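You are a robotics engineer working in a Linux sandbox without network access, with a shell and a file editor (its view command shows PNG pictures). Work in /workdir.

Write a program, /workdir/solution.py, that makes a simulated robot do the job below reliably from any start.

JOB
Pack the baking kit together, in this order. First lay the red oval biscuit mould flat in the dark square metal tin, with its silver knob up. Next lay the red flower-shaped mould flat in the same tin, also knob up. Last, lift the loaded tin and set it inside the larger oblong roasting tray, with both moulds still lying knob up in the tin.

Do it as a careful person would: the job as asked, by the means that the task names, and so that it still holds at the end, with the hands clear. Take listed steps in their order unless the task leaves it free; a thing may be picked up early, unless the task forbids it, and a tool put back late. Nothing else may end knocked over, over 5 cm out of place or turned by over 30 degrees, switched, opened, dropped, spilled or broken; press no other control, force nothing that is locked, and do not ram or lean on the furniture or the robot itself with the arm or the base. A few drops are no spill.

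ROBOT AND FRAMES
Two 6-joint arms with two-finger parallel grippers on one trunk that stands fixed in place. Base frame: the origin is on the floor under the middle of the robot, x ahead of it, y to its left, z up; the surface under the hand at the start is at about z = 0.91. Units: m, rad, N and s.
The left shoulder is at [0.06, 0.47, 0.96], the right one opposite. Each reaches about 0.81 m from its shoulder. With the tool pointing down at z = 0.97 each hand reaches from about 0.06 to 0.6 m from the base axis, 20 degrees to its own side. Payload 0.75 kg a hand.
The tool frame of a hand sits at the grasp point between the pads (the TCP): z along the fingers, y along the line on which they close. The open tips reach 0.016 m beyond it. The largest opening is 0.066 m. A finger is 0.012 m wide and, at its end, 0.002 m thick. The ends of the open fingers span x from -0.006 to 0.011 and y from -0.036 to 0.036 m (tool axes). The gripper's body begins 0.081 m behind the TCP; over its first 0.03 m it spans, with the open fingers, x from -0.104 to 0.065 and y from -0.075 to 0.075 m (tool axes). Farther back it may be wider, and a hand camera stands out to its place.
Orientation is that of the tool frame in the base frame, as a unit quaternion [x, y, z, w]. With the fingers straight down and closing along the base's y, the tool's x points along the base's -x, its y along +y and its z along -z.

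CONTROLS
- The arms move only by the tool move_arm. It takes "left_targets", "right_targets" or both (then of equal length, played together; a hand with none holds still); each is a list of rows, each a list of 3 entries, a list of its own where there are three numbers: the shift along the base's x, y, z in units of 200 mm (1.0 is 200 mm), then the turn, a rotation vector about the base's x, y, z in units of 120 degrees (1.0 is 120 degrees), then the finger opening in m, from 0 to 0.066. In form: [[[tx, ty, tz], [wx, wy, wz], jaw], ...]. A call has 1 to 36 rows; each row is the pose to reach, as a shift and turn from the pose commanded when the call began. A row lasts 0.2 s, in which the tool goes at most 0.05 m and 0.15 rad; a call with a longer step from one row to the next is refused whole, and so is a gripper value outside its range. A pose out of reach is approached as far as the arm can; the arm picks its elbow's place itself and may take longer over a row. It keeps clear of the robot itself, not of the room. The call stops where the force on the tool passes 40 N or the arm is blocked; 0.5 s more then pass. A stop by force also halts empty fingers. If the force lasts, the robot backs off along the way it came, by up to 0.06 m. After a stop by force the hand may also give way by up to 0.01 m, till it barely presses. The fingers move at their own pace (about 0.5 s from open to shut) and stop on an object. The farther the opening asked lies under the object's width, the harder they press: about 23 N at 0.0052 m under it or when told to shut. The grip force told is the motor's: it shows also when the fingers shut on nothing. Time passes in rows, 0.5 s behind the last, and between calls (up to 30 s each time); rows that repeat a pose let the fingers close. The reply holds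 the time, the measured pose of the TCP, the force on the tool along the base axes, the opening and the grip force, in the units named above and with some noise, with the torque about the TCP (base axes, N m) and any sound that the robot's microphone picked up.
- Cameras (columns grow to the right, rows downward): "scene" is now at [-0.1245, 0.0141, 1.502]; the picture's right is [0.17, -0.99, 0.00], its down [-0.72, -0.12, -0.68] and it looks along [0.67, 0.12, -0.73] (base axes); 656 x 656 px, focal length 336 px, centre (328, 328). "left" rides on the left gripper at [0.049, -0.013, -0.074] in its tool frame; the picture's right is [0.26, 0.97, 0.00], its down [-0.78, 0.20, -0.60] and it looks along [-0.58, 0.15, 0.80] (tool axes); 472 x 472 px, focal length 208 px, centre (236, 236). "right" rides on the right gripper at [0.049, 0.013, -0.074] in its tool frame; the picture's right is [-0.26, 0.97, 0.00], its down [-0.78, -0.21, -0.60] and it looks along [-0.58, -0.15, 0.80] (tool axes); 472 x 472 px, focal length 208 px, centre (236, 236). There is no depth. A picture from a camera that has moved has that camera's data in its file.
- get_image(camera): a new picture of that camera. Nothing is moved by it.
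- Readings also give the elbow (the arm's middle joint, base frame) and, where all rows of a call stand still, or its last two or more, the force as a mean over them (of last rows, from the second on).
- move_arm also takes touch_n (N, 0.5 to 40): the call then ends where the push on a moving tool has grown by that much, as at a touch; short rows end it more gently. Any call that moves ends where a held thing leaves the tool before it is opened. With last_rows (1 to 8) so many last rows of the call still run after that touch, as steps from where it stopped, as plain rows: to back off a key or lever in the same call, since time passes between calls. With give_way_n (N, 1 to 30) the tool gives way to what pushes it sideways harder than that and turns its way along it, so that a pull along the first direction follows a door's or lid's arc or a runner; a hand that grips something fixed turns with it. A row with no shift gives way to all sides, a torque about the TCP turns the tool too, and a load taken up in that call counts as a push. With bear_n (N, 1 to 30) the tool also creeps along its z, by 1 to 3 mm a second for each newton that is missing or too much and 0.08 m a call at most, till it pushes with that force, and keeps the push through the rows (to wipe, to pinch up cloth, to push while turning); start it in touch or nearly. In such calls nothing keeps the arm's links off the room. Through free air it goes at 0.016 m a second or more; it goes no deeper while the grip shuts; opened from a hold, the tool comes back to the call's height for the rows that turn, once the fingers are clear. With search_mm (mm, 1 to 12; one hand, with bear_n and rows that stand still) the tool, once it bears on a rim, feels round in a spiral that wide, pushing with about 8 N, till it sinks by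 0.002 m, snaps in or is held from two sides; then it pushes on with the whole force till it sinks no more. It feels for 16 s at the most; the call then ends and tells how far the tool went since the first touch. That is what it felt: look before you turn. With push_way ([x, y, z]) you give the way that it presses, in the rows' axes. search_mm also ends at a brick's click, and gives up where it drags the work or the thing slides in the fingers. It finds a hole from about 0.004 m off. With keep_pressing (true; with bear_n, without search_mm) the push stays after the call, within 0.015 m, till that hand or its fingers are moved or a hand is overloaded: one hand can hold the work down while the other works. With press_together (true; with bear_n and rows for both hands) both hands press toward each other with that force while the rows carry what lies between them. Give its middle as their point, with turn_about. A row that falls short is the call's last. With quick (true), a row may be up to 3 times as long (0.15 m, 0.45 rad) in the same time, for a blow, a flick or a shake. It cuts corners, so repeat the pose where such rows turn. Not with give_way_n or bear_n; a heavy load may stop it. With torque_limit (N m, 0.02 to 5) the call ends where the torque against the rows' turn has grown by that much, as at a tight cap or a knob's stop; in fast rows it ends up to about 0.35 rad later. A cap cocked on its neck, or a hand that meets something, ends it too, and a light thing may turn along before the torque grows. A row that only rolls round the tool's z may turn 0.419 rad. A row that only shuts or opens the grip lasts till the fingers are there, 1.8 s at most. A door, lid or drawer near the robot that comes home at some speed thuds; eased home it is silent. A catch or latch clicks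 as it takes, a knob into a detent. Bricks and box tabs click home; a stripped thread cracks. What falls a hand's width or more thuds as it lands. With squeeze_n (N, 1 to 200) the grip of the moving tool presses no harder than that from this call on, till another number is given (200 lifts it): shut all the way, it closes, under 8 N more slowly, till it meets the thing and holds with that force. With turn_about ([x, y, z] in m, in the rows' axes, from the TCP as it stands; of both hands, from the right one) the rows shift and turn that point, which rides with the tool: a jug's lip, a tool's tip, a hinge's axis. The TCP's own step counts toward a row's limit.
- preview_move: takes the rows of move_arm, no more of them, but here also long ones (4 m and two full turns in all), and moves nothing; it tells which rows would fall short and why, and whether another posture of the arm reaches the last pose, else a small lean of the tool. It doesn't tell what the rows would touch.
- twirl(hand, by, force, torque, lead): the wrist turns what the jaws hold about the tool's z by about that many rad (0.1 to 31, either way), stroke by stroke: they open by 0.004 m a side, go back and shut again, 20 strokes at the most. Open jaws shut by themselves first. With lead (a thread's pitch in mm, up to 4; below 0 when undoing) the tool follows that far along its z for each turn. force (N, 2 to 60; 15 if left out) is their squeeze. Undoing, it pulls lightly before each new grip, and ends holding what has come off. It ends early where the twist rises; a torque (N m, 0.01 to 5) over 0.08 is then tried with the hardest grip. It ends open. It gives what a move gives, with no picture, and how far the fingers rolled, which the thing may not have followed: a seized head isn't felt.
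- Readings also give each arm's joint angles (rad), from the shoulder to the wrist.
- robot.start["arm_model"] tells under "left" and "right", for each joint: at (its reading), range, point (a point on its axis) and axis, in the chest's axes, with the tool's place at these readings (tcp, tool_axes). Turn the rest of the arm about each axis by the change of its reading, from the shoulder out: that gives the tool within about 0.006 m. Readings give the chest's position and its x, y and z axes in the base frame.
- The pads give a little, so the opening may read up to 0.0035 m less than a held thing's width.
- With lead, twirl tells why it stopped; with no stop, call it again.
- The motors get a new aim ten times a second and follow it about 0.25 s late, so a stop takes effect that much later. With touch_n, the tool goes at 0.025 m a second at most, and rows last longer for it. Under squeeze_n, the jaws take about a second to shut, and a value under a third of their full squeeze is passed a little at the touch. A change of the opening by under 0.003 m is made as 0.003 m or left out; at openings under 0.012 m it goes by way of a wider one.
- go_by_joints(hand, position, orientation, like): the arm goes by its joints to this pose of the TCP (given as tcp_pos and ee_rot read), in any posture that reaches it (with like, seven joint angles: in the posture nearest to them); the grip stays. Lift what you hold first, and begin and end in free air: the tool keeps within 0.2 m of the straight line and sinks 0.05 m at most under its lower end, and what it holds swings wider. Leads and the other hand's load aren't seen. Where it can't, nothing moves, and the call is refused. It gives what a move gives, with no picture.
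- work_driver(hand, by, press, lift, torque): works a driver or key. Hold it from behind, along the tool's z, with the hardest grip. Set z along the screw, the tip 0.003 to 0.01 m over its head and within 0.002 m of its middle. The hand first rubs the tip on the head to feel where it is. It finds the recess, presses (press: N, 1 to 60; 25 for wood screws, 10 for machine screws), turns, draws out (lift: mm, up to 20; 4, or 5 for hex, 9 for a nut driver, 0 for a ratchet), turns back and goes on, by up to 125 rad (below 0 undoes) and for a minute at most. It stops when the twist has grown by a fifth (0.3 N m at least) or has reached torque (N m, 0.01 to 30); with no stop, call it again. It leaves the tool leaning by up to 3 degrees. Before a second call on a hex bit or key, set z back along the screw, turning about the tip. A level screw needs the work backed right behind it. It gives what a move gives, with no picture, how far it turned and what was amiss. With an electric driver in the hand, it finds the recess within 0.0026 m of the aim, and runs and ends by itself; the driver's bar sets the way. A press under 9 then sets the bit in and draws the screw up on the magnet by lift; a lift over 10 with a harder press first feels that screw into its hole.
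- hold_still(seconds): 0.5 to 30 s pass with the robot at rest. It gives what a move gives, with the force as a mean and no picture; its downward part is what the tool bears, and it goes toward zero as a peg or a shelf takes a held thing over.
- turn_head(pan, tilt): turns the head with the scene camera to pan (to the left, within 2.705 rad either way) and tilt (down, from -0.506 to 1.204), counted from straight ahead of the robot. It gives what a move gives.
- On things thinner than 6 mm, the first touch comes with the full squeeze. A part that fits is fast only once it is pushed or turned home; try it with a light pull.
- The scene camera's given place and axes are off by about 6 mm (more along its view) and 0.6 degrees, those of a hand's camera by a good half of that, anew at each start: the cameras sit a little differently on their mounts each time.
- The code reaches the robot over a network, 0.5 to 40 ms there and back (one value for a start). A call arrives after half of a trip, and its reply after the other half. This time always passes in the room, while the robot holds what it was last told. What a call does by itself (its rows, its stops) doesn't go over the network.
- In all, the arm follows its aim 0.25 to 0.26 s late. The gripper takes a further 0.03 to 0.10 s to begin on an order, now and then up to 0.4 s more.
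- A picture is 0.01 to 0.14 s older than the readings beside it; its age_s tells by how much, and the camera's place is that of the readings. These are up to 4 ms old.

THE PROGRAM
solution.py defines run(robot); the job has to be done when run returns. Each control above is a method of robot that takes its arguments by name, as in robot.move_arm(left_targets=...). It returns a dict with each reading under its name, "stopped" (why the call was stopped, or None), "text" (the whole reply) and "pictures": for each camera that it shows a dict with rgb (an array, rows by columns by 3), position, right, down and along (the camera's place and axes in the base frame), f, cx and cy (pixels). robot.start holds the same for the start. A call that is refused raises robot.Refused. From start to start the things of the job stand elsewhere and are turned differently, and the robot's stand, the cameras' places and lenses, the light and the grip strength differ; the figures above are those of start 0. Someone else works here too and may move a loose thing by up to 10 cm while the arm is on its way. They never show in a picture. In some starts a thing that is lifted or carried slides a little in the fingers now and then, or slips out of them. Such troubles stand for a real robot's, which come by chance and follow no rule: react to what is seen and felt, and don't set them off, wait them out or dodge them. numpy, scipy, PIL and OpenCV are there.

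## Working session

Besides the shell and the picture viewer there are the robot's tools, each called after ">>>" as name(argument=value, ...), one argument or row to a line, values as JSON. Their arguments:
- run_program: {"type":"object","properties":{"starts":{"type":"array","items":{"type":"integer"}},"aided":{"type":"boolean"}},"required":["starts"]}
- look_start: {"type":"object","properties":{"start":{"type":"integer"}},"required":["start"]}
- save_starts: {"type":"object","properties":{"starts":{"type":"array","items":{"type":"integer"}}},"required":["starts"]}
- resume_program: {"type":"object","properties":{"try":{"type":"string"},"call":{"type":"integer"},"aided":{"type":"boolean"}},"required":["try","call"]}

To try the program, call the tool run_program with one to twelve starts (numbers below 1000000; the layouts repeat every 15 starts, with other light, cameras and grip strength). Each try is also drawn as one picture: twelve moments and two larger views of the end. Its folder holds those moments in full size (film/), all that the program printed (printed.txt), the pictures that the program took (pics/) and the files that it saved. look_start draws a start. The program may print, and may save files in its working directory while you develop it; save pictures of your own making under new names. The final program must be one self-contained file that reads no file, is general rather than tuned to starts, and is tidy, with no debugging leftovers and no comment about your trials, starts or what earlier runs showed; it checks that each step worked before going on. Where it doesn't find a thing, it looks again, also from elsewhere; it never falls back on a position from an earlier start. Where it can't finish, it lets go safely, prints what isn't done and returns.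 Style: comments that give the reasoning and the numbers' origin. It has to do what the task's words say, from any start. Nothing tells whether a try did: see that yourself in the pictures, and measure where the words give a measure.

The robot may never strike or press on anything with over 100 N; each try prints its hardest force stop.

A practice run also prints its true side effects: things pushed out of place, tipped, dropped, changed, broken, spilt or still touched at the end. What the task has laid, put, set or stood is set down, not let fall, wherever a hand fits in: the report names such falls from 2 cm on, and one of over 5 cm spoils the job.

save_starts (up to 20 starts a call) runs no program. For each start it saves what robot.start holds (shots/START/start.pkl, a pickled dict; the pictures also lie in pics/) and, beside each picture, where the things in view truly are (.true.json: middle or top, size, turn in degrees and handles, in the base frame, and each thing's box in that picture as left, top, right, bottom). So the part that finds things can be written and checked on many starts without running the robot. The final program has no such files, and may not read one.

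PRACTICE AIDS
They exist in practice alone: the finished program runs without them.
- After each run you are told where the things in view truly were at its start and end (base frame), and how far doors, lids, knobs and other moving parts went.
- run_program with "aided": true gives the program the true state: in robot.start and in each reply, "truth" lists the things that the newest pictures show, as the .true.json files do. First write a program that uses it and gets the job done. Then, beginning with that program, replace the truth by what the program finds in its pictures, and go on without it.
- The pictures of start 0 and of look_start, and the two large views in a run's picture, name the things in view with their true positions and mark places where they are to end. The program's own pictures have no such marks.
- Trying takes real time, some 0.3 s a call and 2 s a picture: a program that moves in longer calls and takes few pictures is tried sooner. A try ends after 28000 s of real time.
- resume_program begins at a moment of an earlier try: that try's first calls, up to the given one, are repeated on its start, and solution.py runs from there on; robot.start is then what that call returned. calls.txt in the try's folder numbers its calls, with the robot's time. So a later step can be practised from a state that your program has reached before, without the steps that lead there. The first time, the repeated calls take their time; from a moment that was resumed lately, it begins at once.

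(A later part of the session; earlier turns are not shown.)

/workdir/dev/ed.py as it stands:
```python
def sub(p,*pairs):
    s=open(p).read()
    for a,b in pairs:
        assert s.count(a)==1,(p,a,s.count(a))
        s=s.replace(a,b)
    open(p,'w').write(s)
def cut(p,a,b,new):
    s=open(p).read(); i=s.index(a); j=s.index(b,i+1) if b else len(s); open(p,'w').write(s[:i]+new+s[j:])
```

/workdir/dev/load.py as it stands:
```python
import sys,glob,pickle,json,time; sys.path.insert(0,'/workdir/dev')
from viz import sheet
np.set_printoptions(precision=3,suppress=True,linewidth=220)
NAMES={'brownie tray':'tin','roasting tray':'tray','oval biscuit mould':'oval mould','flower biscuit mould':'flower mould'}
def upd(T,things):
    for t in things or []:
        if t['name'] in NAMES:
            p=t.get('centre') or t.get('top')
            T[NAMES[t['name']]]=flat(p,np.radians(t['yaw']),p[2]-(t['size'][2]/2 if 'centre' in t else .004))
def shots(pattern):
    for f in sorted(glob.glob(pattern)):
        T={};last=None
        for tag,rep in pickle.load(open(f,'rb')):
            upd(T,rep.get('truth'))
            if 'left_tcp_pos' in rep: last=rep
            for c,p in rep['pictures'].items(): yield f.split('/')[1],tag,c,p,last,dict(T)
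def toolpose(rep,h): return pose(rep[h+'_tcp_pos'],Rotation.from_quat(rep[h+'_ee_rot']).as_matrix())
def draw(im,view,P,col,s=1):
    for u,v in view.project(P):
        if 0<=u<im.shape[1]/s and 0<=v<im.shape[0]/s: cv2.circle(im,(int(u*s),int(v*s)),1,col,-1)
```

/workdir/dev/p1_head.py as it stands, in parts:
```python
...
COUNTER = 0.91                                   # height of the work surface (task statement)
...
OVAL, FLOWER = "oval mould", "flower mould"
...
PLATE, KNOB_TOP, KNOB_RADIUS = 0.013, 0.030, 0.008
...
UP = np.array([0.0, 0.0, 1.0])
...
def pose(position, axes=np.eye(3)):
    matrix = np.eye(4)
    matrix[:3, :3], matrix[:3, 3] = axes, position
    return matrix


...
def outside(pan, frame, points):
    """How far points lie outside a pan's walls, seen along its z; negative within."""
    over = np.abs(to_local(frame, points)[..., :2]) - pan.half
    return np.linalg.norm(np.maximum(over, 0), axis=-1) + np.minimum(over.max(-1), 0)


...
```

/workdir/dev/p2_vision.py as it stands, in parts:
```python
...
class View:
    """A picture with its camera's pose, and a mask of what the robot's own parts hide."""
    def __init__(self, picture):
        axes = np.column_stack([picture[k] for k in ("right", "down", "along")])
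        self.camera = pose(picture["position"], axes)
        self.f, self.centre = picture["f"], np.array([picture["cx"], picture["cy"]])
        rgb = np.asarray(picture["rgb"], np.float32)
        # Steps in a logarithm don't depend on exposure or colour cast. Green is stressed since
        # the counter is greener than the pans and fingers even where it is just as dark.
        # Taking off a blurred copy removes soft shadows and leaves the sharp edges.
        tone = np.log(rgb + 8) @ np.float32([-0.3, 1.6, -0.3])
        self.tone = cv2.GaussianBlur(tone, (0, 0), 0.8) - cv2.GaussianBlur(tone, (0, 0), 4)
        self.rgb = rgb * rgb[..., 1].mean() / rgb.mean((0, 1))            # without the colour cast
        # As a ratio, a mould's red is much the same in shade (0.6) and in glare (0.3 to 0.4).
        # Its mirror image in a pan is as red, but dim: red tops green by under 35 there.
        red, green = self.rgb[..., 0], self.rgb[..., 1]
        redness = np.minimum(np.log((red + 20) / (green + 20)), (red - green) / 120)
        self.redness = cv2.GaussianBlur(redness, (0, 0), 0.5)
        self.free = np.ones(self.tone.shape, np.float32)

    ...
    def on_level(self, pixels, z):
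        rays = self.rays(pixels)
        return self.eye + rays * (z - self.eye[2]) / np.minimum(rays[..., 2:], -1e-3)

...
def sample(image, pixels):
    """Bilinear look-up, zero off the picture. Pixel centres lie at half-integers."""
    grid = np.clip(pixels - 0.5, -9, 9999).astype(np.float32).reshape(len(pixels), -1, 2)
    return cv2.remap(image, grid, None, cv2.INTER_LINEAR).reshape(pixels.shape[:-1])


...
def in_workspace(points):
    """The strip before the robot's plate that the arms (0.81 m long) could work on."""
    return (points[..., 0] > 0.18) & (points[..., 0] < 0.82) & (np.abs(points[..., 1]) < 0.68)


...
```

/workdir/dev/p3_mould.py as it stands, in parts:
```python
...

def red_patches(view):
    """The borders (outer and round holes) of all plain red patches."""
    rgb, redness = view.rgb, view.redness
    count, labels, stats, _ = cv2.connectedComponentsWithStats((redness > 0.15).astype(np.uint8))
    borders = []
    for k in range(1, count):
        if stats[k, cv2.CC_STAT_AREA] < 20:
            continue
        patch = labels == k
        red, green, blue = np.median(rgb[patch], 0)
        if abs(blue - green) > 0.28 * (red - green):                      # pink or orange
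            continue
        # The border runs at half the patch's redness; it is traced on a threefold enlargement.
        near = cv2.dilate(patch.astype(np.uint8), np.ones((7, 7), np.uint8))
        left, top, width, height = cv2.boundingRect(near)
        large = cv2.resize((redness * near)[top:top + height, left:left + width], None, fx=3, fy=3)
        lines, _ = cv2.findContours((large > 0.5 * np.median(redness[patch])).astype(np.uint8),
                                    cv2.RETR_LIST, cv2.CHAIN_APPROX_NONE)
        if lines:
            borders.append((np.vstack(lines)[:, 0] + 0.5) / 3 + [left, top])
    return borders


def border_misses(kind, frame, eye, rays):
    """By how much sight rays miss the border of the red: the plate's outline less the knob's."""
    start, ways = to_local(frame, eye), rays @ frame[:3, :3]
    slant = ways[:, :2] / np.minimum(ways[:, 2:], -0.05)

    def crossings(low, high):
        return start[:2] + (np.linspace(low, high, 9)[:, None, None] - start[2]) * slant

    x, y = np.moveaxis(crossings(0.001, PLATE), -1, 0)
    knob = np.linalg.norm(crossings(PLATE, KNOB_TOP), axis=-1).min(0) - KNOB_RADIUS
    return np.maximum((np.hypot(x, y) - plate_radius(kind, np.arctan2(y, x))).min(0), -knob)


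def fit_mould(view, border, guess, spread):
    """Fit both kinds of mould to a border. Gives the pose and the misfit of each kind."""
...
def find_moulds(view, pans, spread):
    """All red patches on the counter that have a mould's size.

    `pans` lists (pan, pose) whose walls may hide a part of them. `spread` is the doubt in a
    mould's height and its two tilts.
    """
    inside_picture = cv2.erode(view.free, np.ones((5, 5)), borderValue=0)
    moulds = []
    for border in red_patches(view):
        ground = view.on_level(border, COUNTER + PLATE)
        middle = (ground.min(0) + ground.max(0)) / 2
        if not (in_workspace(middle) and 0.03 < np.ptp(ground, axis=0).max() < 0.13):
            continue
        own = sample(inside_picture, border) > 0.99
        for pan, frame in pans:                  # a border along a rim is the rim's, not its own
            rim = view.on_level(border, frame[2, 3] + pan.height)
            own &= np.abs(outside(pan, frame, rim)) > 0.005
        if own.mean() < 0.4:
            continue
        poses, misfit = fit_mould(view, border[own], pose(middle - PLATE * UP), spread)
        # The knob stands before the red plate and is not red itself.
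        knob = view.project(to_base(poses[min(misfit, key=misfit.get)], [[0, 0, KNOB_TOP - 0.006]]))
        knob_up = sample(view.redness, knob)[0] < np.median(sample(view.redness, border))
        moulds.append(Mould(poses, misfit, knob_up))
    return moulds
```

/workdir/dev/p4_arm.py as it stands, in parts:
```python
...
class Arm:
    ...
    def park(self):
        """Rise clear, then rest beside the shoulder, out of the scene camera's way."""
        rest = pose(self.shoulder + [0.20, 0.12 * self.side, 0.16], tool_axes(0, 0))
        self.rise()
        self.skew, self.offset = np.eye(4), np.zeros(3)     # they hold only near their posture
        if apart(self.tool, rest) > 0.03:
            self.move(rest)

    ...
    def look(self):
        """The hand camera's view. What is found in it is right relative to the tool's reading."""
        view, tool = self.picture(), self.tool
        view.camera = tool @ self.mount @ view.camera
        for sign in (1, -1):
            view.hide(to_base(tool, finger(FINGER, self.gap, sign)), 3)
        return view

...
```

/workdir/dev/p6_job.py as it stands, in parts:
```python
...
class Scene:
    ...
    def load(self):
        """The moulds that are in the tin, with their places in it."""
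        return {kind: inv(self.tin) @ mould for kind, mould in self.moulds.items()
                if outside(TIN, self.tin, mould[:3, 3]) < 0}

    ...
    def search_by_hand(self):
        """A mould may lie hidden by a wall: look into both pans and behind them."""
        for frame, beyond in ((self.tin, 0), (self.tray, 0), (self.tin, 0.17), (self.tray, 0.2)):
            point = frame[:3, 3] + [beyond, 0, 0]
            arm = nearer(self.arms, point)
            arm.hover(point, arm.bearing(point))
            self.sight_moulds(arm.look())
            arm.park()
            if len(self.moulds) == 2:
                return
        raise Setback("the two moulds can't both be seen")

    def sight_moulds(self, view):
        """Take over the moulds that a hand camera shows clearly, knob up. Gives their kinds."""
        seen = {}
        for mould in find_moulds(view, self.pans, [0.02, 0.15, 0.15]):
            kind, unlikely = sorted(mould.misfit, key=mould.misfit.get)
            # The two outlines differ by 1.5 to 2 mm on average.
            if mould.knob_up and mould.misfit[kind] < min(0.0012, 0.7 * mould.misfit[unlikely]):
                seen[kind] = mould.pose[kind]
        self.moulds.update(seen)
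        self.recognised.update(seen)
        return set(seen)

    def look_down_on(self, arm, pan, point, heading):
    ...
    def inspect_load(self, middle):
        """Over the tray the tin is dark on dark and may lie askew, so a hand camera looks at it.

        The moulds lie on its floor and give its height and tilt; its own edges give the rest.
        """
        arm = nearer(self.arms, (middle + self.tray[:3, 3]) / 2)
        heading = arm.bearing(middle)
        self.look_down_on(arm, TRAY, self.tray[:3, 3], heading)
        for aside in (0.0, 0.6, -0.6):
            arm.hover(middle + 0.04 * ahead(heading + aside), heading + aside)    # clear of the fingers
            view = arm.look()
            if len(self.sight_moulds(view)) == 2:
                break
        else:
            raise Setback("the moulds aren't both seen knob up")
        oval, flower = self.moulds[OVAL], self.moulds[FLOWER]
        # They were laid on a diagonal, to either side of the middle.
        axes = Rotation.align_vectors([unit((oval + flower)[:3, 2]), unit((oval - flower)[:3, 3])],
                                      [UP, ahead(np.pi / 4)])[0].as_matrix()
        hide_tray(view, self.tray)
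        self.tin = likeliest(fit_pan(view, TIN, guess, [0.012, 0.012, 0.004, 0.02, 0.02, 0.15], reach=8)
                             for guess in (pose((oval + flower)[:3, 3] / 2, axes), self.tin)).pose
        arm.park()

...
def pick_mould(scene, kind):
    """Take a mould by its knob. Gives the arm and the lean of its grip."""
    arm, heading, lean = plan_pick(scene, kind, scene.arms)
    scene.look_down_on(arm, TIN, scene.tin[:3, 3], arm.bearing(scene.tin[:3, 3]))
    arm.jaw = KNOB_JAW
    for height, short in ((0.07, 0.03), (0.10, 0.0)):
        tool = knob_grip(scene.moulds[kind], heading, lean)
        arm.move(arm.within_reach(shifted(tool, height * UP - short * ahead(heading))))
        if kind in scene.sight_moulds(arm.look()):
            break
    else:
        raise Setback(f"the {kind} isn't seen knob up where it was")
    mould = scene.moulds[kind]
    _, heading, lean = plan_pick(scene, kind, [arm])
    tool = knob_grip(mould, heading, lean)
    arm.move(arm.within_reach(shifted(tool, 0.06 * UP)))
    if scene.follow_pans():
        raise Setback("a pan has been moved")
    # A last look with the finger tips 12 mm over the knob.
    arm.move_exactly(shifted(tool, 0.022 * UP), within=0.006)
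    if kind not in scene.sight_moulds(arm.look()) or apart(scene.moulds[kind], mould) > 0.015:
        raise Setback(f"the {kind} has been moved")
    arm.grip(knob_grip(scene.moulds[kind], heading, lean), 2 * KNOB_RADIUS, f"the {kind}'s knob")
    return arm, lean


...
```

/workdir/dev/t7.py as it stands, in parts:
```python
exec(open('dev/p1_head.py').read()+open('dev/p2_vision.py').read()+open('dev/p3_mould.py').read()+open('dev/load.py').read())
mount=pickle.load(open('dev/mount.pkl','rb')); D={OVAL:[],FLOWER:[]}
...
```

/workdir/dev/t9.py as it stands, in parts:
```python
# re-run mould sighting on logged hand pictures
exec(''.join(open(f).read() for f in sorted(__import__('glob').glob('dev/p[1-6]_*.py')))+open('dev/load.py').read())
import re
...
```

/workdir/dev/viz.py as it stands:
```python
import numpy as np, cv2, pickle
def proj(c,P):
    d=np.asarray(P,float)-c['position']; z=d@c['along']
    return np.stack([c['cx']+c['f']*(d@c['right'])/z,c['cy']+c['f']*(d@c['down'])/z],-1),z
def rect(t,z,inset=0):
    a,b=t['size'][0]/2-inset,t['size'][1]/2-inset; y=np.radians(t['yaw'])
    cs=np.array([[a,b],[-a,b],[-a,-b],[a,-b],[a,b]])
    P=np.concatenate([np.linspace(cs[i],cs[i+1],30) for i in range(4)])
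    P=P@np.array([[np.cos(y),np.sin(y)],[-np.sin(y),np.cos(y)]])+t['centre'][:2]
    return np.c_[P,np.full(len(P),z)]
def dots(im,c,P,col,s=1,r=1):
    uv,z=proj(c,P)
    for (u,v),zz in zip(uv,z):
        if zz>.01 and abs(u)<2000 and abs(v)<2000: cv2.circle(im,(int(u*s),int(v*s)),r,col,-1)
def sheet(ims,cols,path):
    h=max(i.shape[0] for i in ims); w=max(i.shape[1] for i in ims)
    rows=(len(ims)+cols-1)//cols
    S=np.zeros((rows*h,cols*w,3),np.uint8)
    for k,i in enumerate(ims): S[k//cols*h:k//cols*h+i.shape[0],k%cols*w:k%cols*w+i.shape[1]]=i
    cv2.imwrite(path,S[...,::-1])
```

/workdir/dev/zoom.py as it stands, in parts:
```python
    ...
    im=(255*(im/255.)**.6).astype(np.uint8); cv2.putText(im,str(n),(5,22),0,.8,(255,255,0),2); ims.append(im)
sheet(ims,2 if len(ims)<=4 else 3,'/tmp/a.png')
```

```bash
cd /workdir; cat > /tmp/t.py <<'E'
exec(''.join(open(f).read() for f in sorted(__import__('glob').glob('dev/p[1-6]_*.py')))+open('dev/load.py').read())
log=pickle.load(open('runs/006_start3/log.pkl','rb')); ims=[]
for n in (10,38,45):
    p=dict(log[n][2]['pictures']['right']); p['rgb']=cv2.imdecode(p['rgb'],1); v=View(p); im=p['rgb'].copy()
    for b in red_patches(v): im[b[:,1].astype(int),b[:,0].astype(int)]=(255,255,0)
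    ims+=[im[:260],np.repeat(np.clip(v.redness[:260]*300,0,255).astype(np.uint8)[...,None],3,2)]
sheet(ims,2,'/tmp/a.png')
E
python /tmp/t.py
```

```text
(no output)
```

View /tmp/a.png

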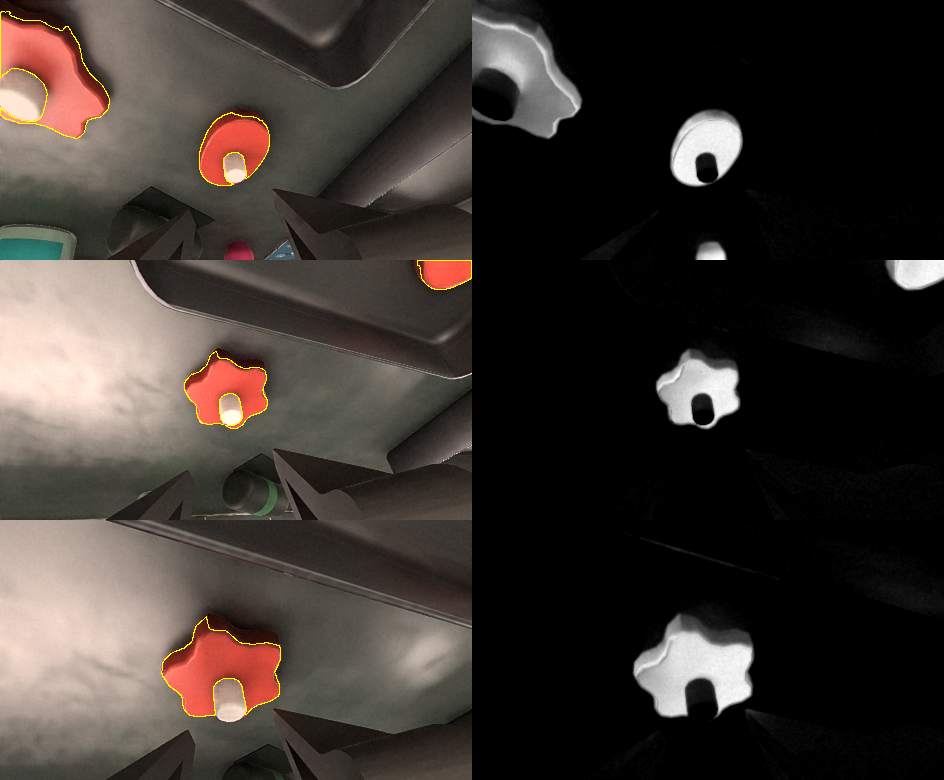

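```bash
cd /workdir; python - <<'E'
import sys; sys.path.insert(0,'/workdir/dev')
from ed import *
P1,P2,P3,P4,P5,P6=['dev/'+f for f in('p1_head.py','p2_vision.py','p3_mould.py','p4_arm.py','p5_plan.py','p6_job.py')]
cut(P2,"        # Its mirror image in a pan","        self.free = ",'''        redness = np.log((self.rgb[..., 0] + 20) / (self.rgb[..., 1] + 20))
        self.redness = cv2.GaussianBlur(redness, (0, 0), 0.5)
''')
cut(P3,"def red_patches(","def border_misses(",'''def red_patches(view):
    """Two readings of the border (outer and round holes) of each plain red patch.

    A dim red fringe may be a plate's shaded side or its mirror image in a pan. Redness as a
    ratio takes the fringe in; as a difference it leaves it out.
    """
    difference = cv2.GaussianBlur(view.rgb[..., 0] - view.rgb[..., 1], (0, 0), 0.5)
    count, labels, stats, _ = cv2.connectedComponentsWithStats((view.redness > 0.18).astype(np.uint8))
    for k in range(1, count):
        if stats[k, cv2.CC_STAT_AREA] >= 20:
            patch = labels == k
            red, green, blue = np.median(view.rgb[patch], 0)
            if abs(blue - green) < 0.28 * (red - green):                  # not pink or orange
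                yield [trace(image, patch) for image in (view.redness, difference)]


def trace(image, patch):
    """The line round a patch where an image falls to half, found on a threefold enlargement."""
    near = cv2.dilate(patch.astype(np.uint8), np.ones((7, 7), np.uint8))
    left, top, width, height = cv2.boundingRect(near)
    large = cv2.resize((image * near)[top:top + height, left:left + width], None, fx=3, fy=3)
    lines, _ = cv2.findContours((large > 0.5 * np.median(image[patch])).astype(np.uint8),
                                cv2.RETR_LIST, cv2.CHAIN_APPROX_NONE)
    return (np.vstack(lines)[:, 0] + 0.5) / 3 + [left, top]


''')
cut(P3,"    moulds = []\n    for border in red_patches","        # The knob stands",'''    moulds = []
    for borders in red_patches(view):
        fits = []
        for border in borders:
            ground = view.on_level(border, COUNTER + PLATE)
            middle = (ground.min(0) + ground.max(0)) / 2
            own = sample(inside_picture, border) > 0.99
            for pan, frame in pans:              # a border along a rim is the rim's, not its own
                rim = view.on_level(border, frame[2, 3] + pan.height)
                own &= np.abs(outside(pan, frame, rim)) > 0.005
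            if in_workspace(middle) and 0.03 < np.ptp(ground, axis=0).max() < 0.16 and own.mean() > 0.5:
                fits.append(fit_mould(view, border[own], pose(middle - PLATE * UP), spread))
        if not fits:
            continue
        poses, misfit = min(fits, key=lambda fit: min(fit[1].values()))
''')
sub(P6,('''    def sight_moulds(self, view):
        """Take over the moulds that a hand camera shows clearly, knob up. Gives their kinds."""''','''    def sight_moulds(self, view, *kinds):
        """Measure these moulds in a hand camera's view. Gives whether all show, knob up."""'''),
('''        self.moulds.update(seen)
        self.recognised.update(seen)
        return set(seen)''','''        self.recognised.update(seen)
        self.moulds.update({kind: seen[kind] for kind in kinds if kind in seen})
        return all(kind in seen for kind in kinds)'''),
("            self.sight_moulds(arm.look())\n            arm.park()","            self.sight_moulds(arm.look(), OVAL, FLOWER)\n            arm.park()"),
("if len(self.sight_moulds(view)) == 2:","if self.sight_moulds(view, OVAL, FLOWER):"),
("if kind in scene.sight_moulds(arm.look()):","if scene.sight_moulds(arm.look(), kind):"),
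("if kind not in scene.sight_moulds(arm.look()) or","if not scene.sight_moulds(arm.look(), kind) or"),
("    scene.sight_moulds(arm.look())\n    if tilt","    scene.sight_moulds(arm.look(), kind)\n    if tilt"))
E
python dev/t9.py runs/006_start{3,13} | cut -c1-700; dev/build.sh
```

```text
runs/006_start3 10f 0.46/1.7 z-5 t6 d0 | 10o 0.47/1.9 z3 t3 d0 | 14o 0.41/2.0 z1 t2 d0 | 30o 0.40/1.9 z0 t3 d0 | 30f 0.80/1.6 z-7 t5 d2 | 36o 0.42/1.5 z7 t7 d13 | 38f 0.38/1.8 z2 t3 d0 | 45f 0.37/1.8 z1 t3 d0 | 61f 0.41/2.0 z2 t4 d0 | 61o 0.42/1.5 z13 t3 d1
runs/006_start13 12o 0.34/1.8 z-12 t5 d0 | 12f 0.88/1.8 z-29 t5 d4 | 16o 0.43/1.9 z-11 t6 d1 | 32o 0.36/1.4 z-11 t8 d4 | 42o 0.35/2.0 z7 t6 d0 | 46o 0.37/2.0 z4 t7 d0 | 59o 0.40/2.0 z5 t6 d0 | 66o 0.55/1.8 z12 t5 d2 | 68f 0.30/1.7 z4 t8 d0 | 71f 0.34/1.8 z4 t8 d0 | 83o 0.45/1.7 z16 t7 d4 | 83f 0.40/1.5 z6 t6 d1 | 85o 0.38/1.9 z17 t4 d0 | 85f 0.34/1.9 z6 t7 d0 | 89o 0.31/1.4 z15 t7 d3 | 89f 0.37/1.9 z4 t7 d0 | 102o 0.43/1.8 z15 t5 d2 | 102f 0.34/1.5 z-3 t6 d0 | 104o 0.39/2.0 z16 t4 d0 | 104f 0.33/1.8 z5 t7 d0 | 108o 0.30/1.4 z17 t6 d3 | 108f 0.38/1.8 z5 t7 d0 | 121o 0.43/1.8 z17 t8 d6 | 121f 0.42/1.7 z6 t6 d0 | 123o 0.36/1.9 z17 t4 d0 | 123f 0.36/1.8 z6 t6 d0
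1386 solution.py
```

>>> run_program(
  starts=[3,13,4,6],
  aided=true,
)

```text
start 3: the program ran to its end; ended at 543 s after 296 calls; force stops 1, the hardest at 40 N; side effects: none; picture: runs/007_start3/film.png
truly, at the start (base frame, m): oval biscuit mould middle [0.552, -0.141, 0.925], turned -3.0 degrees; brownie tray top [0.373, -0.213, 0.914], turned 179.0 degrees; flower biscuit mould middle [0.535, -0.26, 0.925], turned -156.0 degrees; brownie tray middle [0.373, -0.213, 0.93], turned 179.0 degrees; roasting tray top [0.438, 0.081, 0.914], turned -171.0 degrees; roasting tray middle [0.438, 0.081, 0.935], turned -171.0 degrees; bin liner roll middle [0.676, -0.179, 0.938], turned -122.0 degrees; spray trigger middle [0.74, -0.28, 1.123], turned to -0.0 degrees (shut 0.0, open 22.0)
truly, at the end (base frame, m): oval biscuit mould middle [0.441, 0.104, 0.933], turned 12.0 degrees; brownie tray top [0.41, 0.062, 0.918], turned 180.0 degrees; flower biscuit mould middle [0.429, 0.043, 0.933], turned -140.0 degrees; brownie tray middle [0.41, 0.062, 0.934], turned 180.0 degrees; roasting tray top [0.404, 0.062, 0.914], turned -178.0 degrees; window top drawer middle [0.452, -0.589, 0.768], slid to 0.0 (shut 0.0, open 0.42)
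truly, parts that move: spray trigger turns from 0 (shut) to 22 (open) degrees: -0 at the start, -0 to -0 on the way, -0 at the end; window top drawer slides from 0 (shut) to 420 (open) mm: 0 at the start, 0 to 0 on the way, 0 at the end; extractor wall switch turns from -9 (shut) to 9 (open) degrees: -9 at the start, -9 to -9 on the way, -9 at the end; soap plunger slides from 0 (shut) to 14 (open) mm: -0 at the start, -0 to -0 on the way, -0 at the end; left cupboard right door turns from 0 (shut) to 100 (open) degrees: 0 at the start, 0 to 0 on the way, 0 at the end
123 Setback: the right hand stays 14 mm off its aim.
166 Setback: the right arm stopped: stopped in row 1 (right hand): the force on the tool passed its limit at 40 N (the readings are from after the stop); the commanded pose is now the measured one.
245 Setback: the two moulds can't both be seen.
259 Setback: the two moulds can't both be seen.
281 Setback: the moulds aren't both seen knob up.
296 Setback: the two moulds can't both be seen.
296 Not in place: (unchecked)

start 13: the program ran to its end; ended at 194 s after 129 calls; force stops 0; side effects: none; picture: runs/007_start13/film.png
truly, at the start (base frame, m): oval biscuit mould middle [0.572, 0.017, 0.925], turned -109.0 degrees; brownie tray top [0.43, -0.159, 0.914], turned -172.0 degrees; flower biscuit mould middle [0.592, -0.252, 0.925], turned -102.0 degrees; brownie tray middle [0.43, -0.159, 0.93], turned -172.0 degrees; roasting tray top [0.33, 0.169, 0.914], turned 91.0 degrees; roasting tray middle [0.33, 0.169, 0.935], turned 91.0 degrees; bin liner roll middle [0.676, -0.129, 0.938], turned -122.0 degrees; spray trigger middle [0.74, -0.23, 1.123], turned to -0.0 degrees (shut 0.0, open 22.0)
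truly, at the end (base frame, m): oval biscuit mould middle [0.308, 0.196, 0.933], turned -161.0 degrees; brownie tray top [0.335, 0.15, 0.918], turned -179.0 degrees; flower biscuit mould middle [0.362, 0.13, 0.933], turned -94.0 degrees; brownie tray middle [0.335, 0.15, 0.934], turned -179.0 degrees; roasting tray top [0.33, 0.169, 0.914], turned 91.0 degrees; window top drawer middle [0.452, -0.539, 0.768], slid to 0.0 (shut 0.0, open 0.42)
truly, parts that move: spray trigger turns from 0 (shut) to 22 (open) degrees: -0 at the start, -0 to -0 on the way, -0 at the end; window top drawer slides from 0 (shut) to 420 (open) mm: 0 at the start, 0 to 0 on the way, 0 at the end; extractor wall switch turns from -9 (shut) to 9 (open) degrees: -9 at the start, -9 to -9 on the way, -9 at the end; soap plunger slides from 0 (shut) to 14 (open) mm: -0 at the start, -0 to -0 on the way, -0 at the end; left cupboard left door turns from 0 (shut) to 100 (open) degrees: 0 at the start, 0 to 0 on the way, 0 at the end
17 Setback: the oval mould has been moved.
129 The kit is packed.

start 4: the program ran to its end; ended at 189 s after 119 calls; force stops 0; side effects: none; picture: runs/007_start4/film.png
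truly, at the start (base frame, m): oval biscuit mould middle [0.537, -0.173, 0.925], turned -98.0 degrees; brownie tray top [0.382, -0.37, 0.914], turned 100.0 degrees; flower biscuit mould middle [0.556, -0.373, 0.925], turned -103.0 degrees; brownie tray middle [0.382, -0.37, 0.93], turned 100.0 degrees; roasting tray top [0.425, 0.07, 0.914], turned 178.0 degrees; spray trigger middle [0.74, -0.33, 1.123], turned to -0.0 degrees (shut 0.0, open 22.0); gate key middle [0.705, 0.336, 0.911], turned -125.0 degrees; shed key middle [0.731, 0.409, 0.911], turned -70.0 degrees; kitchen spray bottle middle [0.74, -0.363, 1.044], turned -90.0 degrees; bin liner roll middle [0.676, -0.229, 0.938], turned -122.0 degrees; small white bowl middle [0.72, 0.248, 0.933], turned -90.0 degrees; window top drawer middle [0.452, -0.639, 0.768], slid to 0.0 (shut 0.0, open 0.42); roasting tray middle [0.425, 0.07, 0.935], turned 178.0 degrees; dog brush middle [0.8, 0.39, 0.935], turned -96.0 degrees
truly, at the end (base frame, m): oval biscuit mould middle [0.359, 0.102, 0.933], turned -31.0 degrees; brownie tray top [0.386, 0.068, 0.918], turned -180.0 degrees; flower biscuit mould middle [0.434, 0.03, 0.933], turned -25.0 degrees; brownie tray middle [0.386, 0.068, 0.934], turned -180.0 degrees; roasting tray top [0.418, 0.069, 0.914], turned 178.0 degrees; window top drawer middle [0.452, -0.639, 0.768], slid to 0.0 (shut 0.0, open 0.42)
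truly, parts that move: spray trigger turns from 0 (shut) to 22 (open) degrees: -0 at the start, -0 to -0 on the way, -0 at the end; window top drawer slides from 0 (shut) to 420 (open) mm: 0 at the start, 0 to 0 on the way, 0 at the end; extractor wall switch turns from -9 (shut) to 9 (open) degrees: -9 at the start, -9 to -9 on the way, -9 at the end; soap plunger slides from 0 (shut) to 14 (open) mm: -0 at the start, -0 to -0 on the way, -0 at the end; window second drawer slides from 0 (shut) to 420 (open) mm: 0 at the start, 0 to 0 on the way, 0 at the end
119 The kit is packed.

start 6: the program ran to its end; ended at 303 s after 184 calls; force stops 0; side effects: none; picture: runs/007_start6/film.png
truly, at the start (base frame, m): oval biscuit mould middle [0.478, -0.124, 0.925], turned -170.0 degrees; brownie tray top [0.311, -0.266, 0.914], turned -88.0 degrees; flower biscuit mould middle [0.514, -0.34, 0.925], turned -9.0 degrees; brownie tray middle [0.311, -0.266, 0.93], turned -88.0 degrees; roasting tray top [0.405, 0.207, 0.914], turned 12.0 degrees; roasting tray middle [0.405, 0.207, 0.935], turned 12.0 degrees; spray trigger middle [0.74, -0.28, 1.123], turned to -0.0 degrees (shut 0.0, open 22.0); kitchen spray bottle middle [0.74, -0.313, 1.044], turned -90.0 degrees; gate key middle [0.705, 0.386, 0.911], turned -125.0 degrees; shed key middle [0.731, 0.459, 0.911], turned -70.0 degrees; window top drawer middle [0.452, -0.589, 0.768], slid to 0.0 (shut 0.0, open 0.42); bin liner roll middle [0.676, -0.179, 0.938], turned -122.0 degrees; small white bowl middle [0.72, 0.298, 0.933], turned -90.0 degrees; soap plunger middle [0.744, -0.62, 1.06], slid to -0.0 (shut 0.0, open 0.014); dog brush middle [0.8, 0.44, 0.935], turned -96.0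 degrees; back door socket left switch middle [0.831, 0.373, 1.109], turned to -9.0 degrees (shut -9.0, open 9.0)
truly, at the end (base frame, m): oval biscuit mould middle [0.401, 0.258, 0.933], turned -73.0 degrees; brownie tray top [0.476, 0.22, 0.918], turned 8.0 degrees; flower biscuit mould middle [0.414, 0.179, 0.933], turned 96.0 degrees; brownie tray middle [0.476, 0.22, 0.934], turned 8.0 degrees; roasting tray top [0.424, 0.208, 0.914], turned 9.0 degrees; window top drawer middle [0.452, -0.589, 0.768], slid to 0.0 (shut 0.0, open 0.42)
truly, parts that move: spray trigger turns from 0 (shut) to 22 (open) degrees: -0 at the start, -0 to -0 on the way, -0 at the end; window top drawer slides from 0 (shut) to 420 (open) mm: 0 at the start, 0 to 0 on the way, 0 at the end; soap plunger slides from 0 (shut) to 14 (open) mm: -0 at the start, -0 to -0 on the way, -0 at the end; back door socket left switch turns from -9 (shut) to 9 (open) degrees: -9 at the start, -9 to -9 on the way, -9 at the end; back door socket right switch turns from -9 (shut) to 9 (open) degrees: -9 at the start, -9 to -9 on the way, -9 at the end; window second drawer slides from 0 (shut) to 420 (open) mm: 0 at the start, 0 to 0 on the way, 0 at the end; extractor wall switch turns from -9 (shut) to 9 (open) degrees: -9 at the start, -9 to -9 on the way, -9 at the end
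142 Setback: a pan has been moved.
184 The kit is packed.
```

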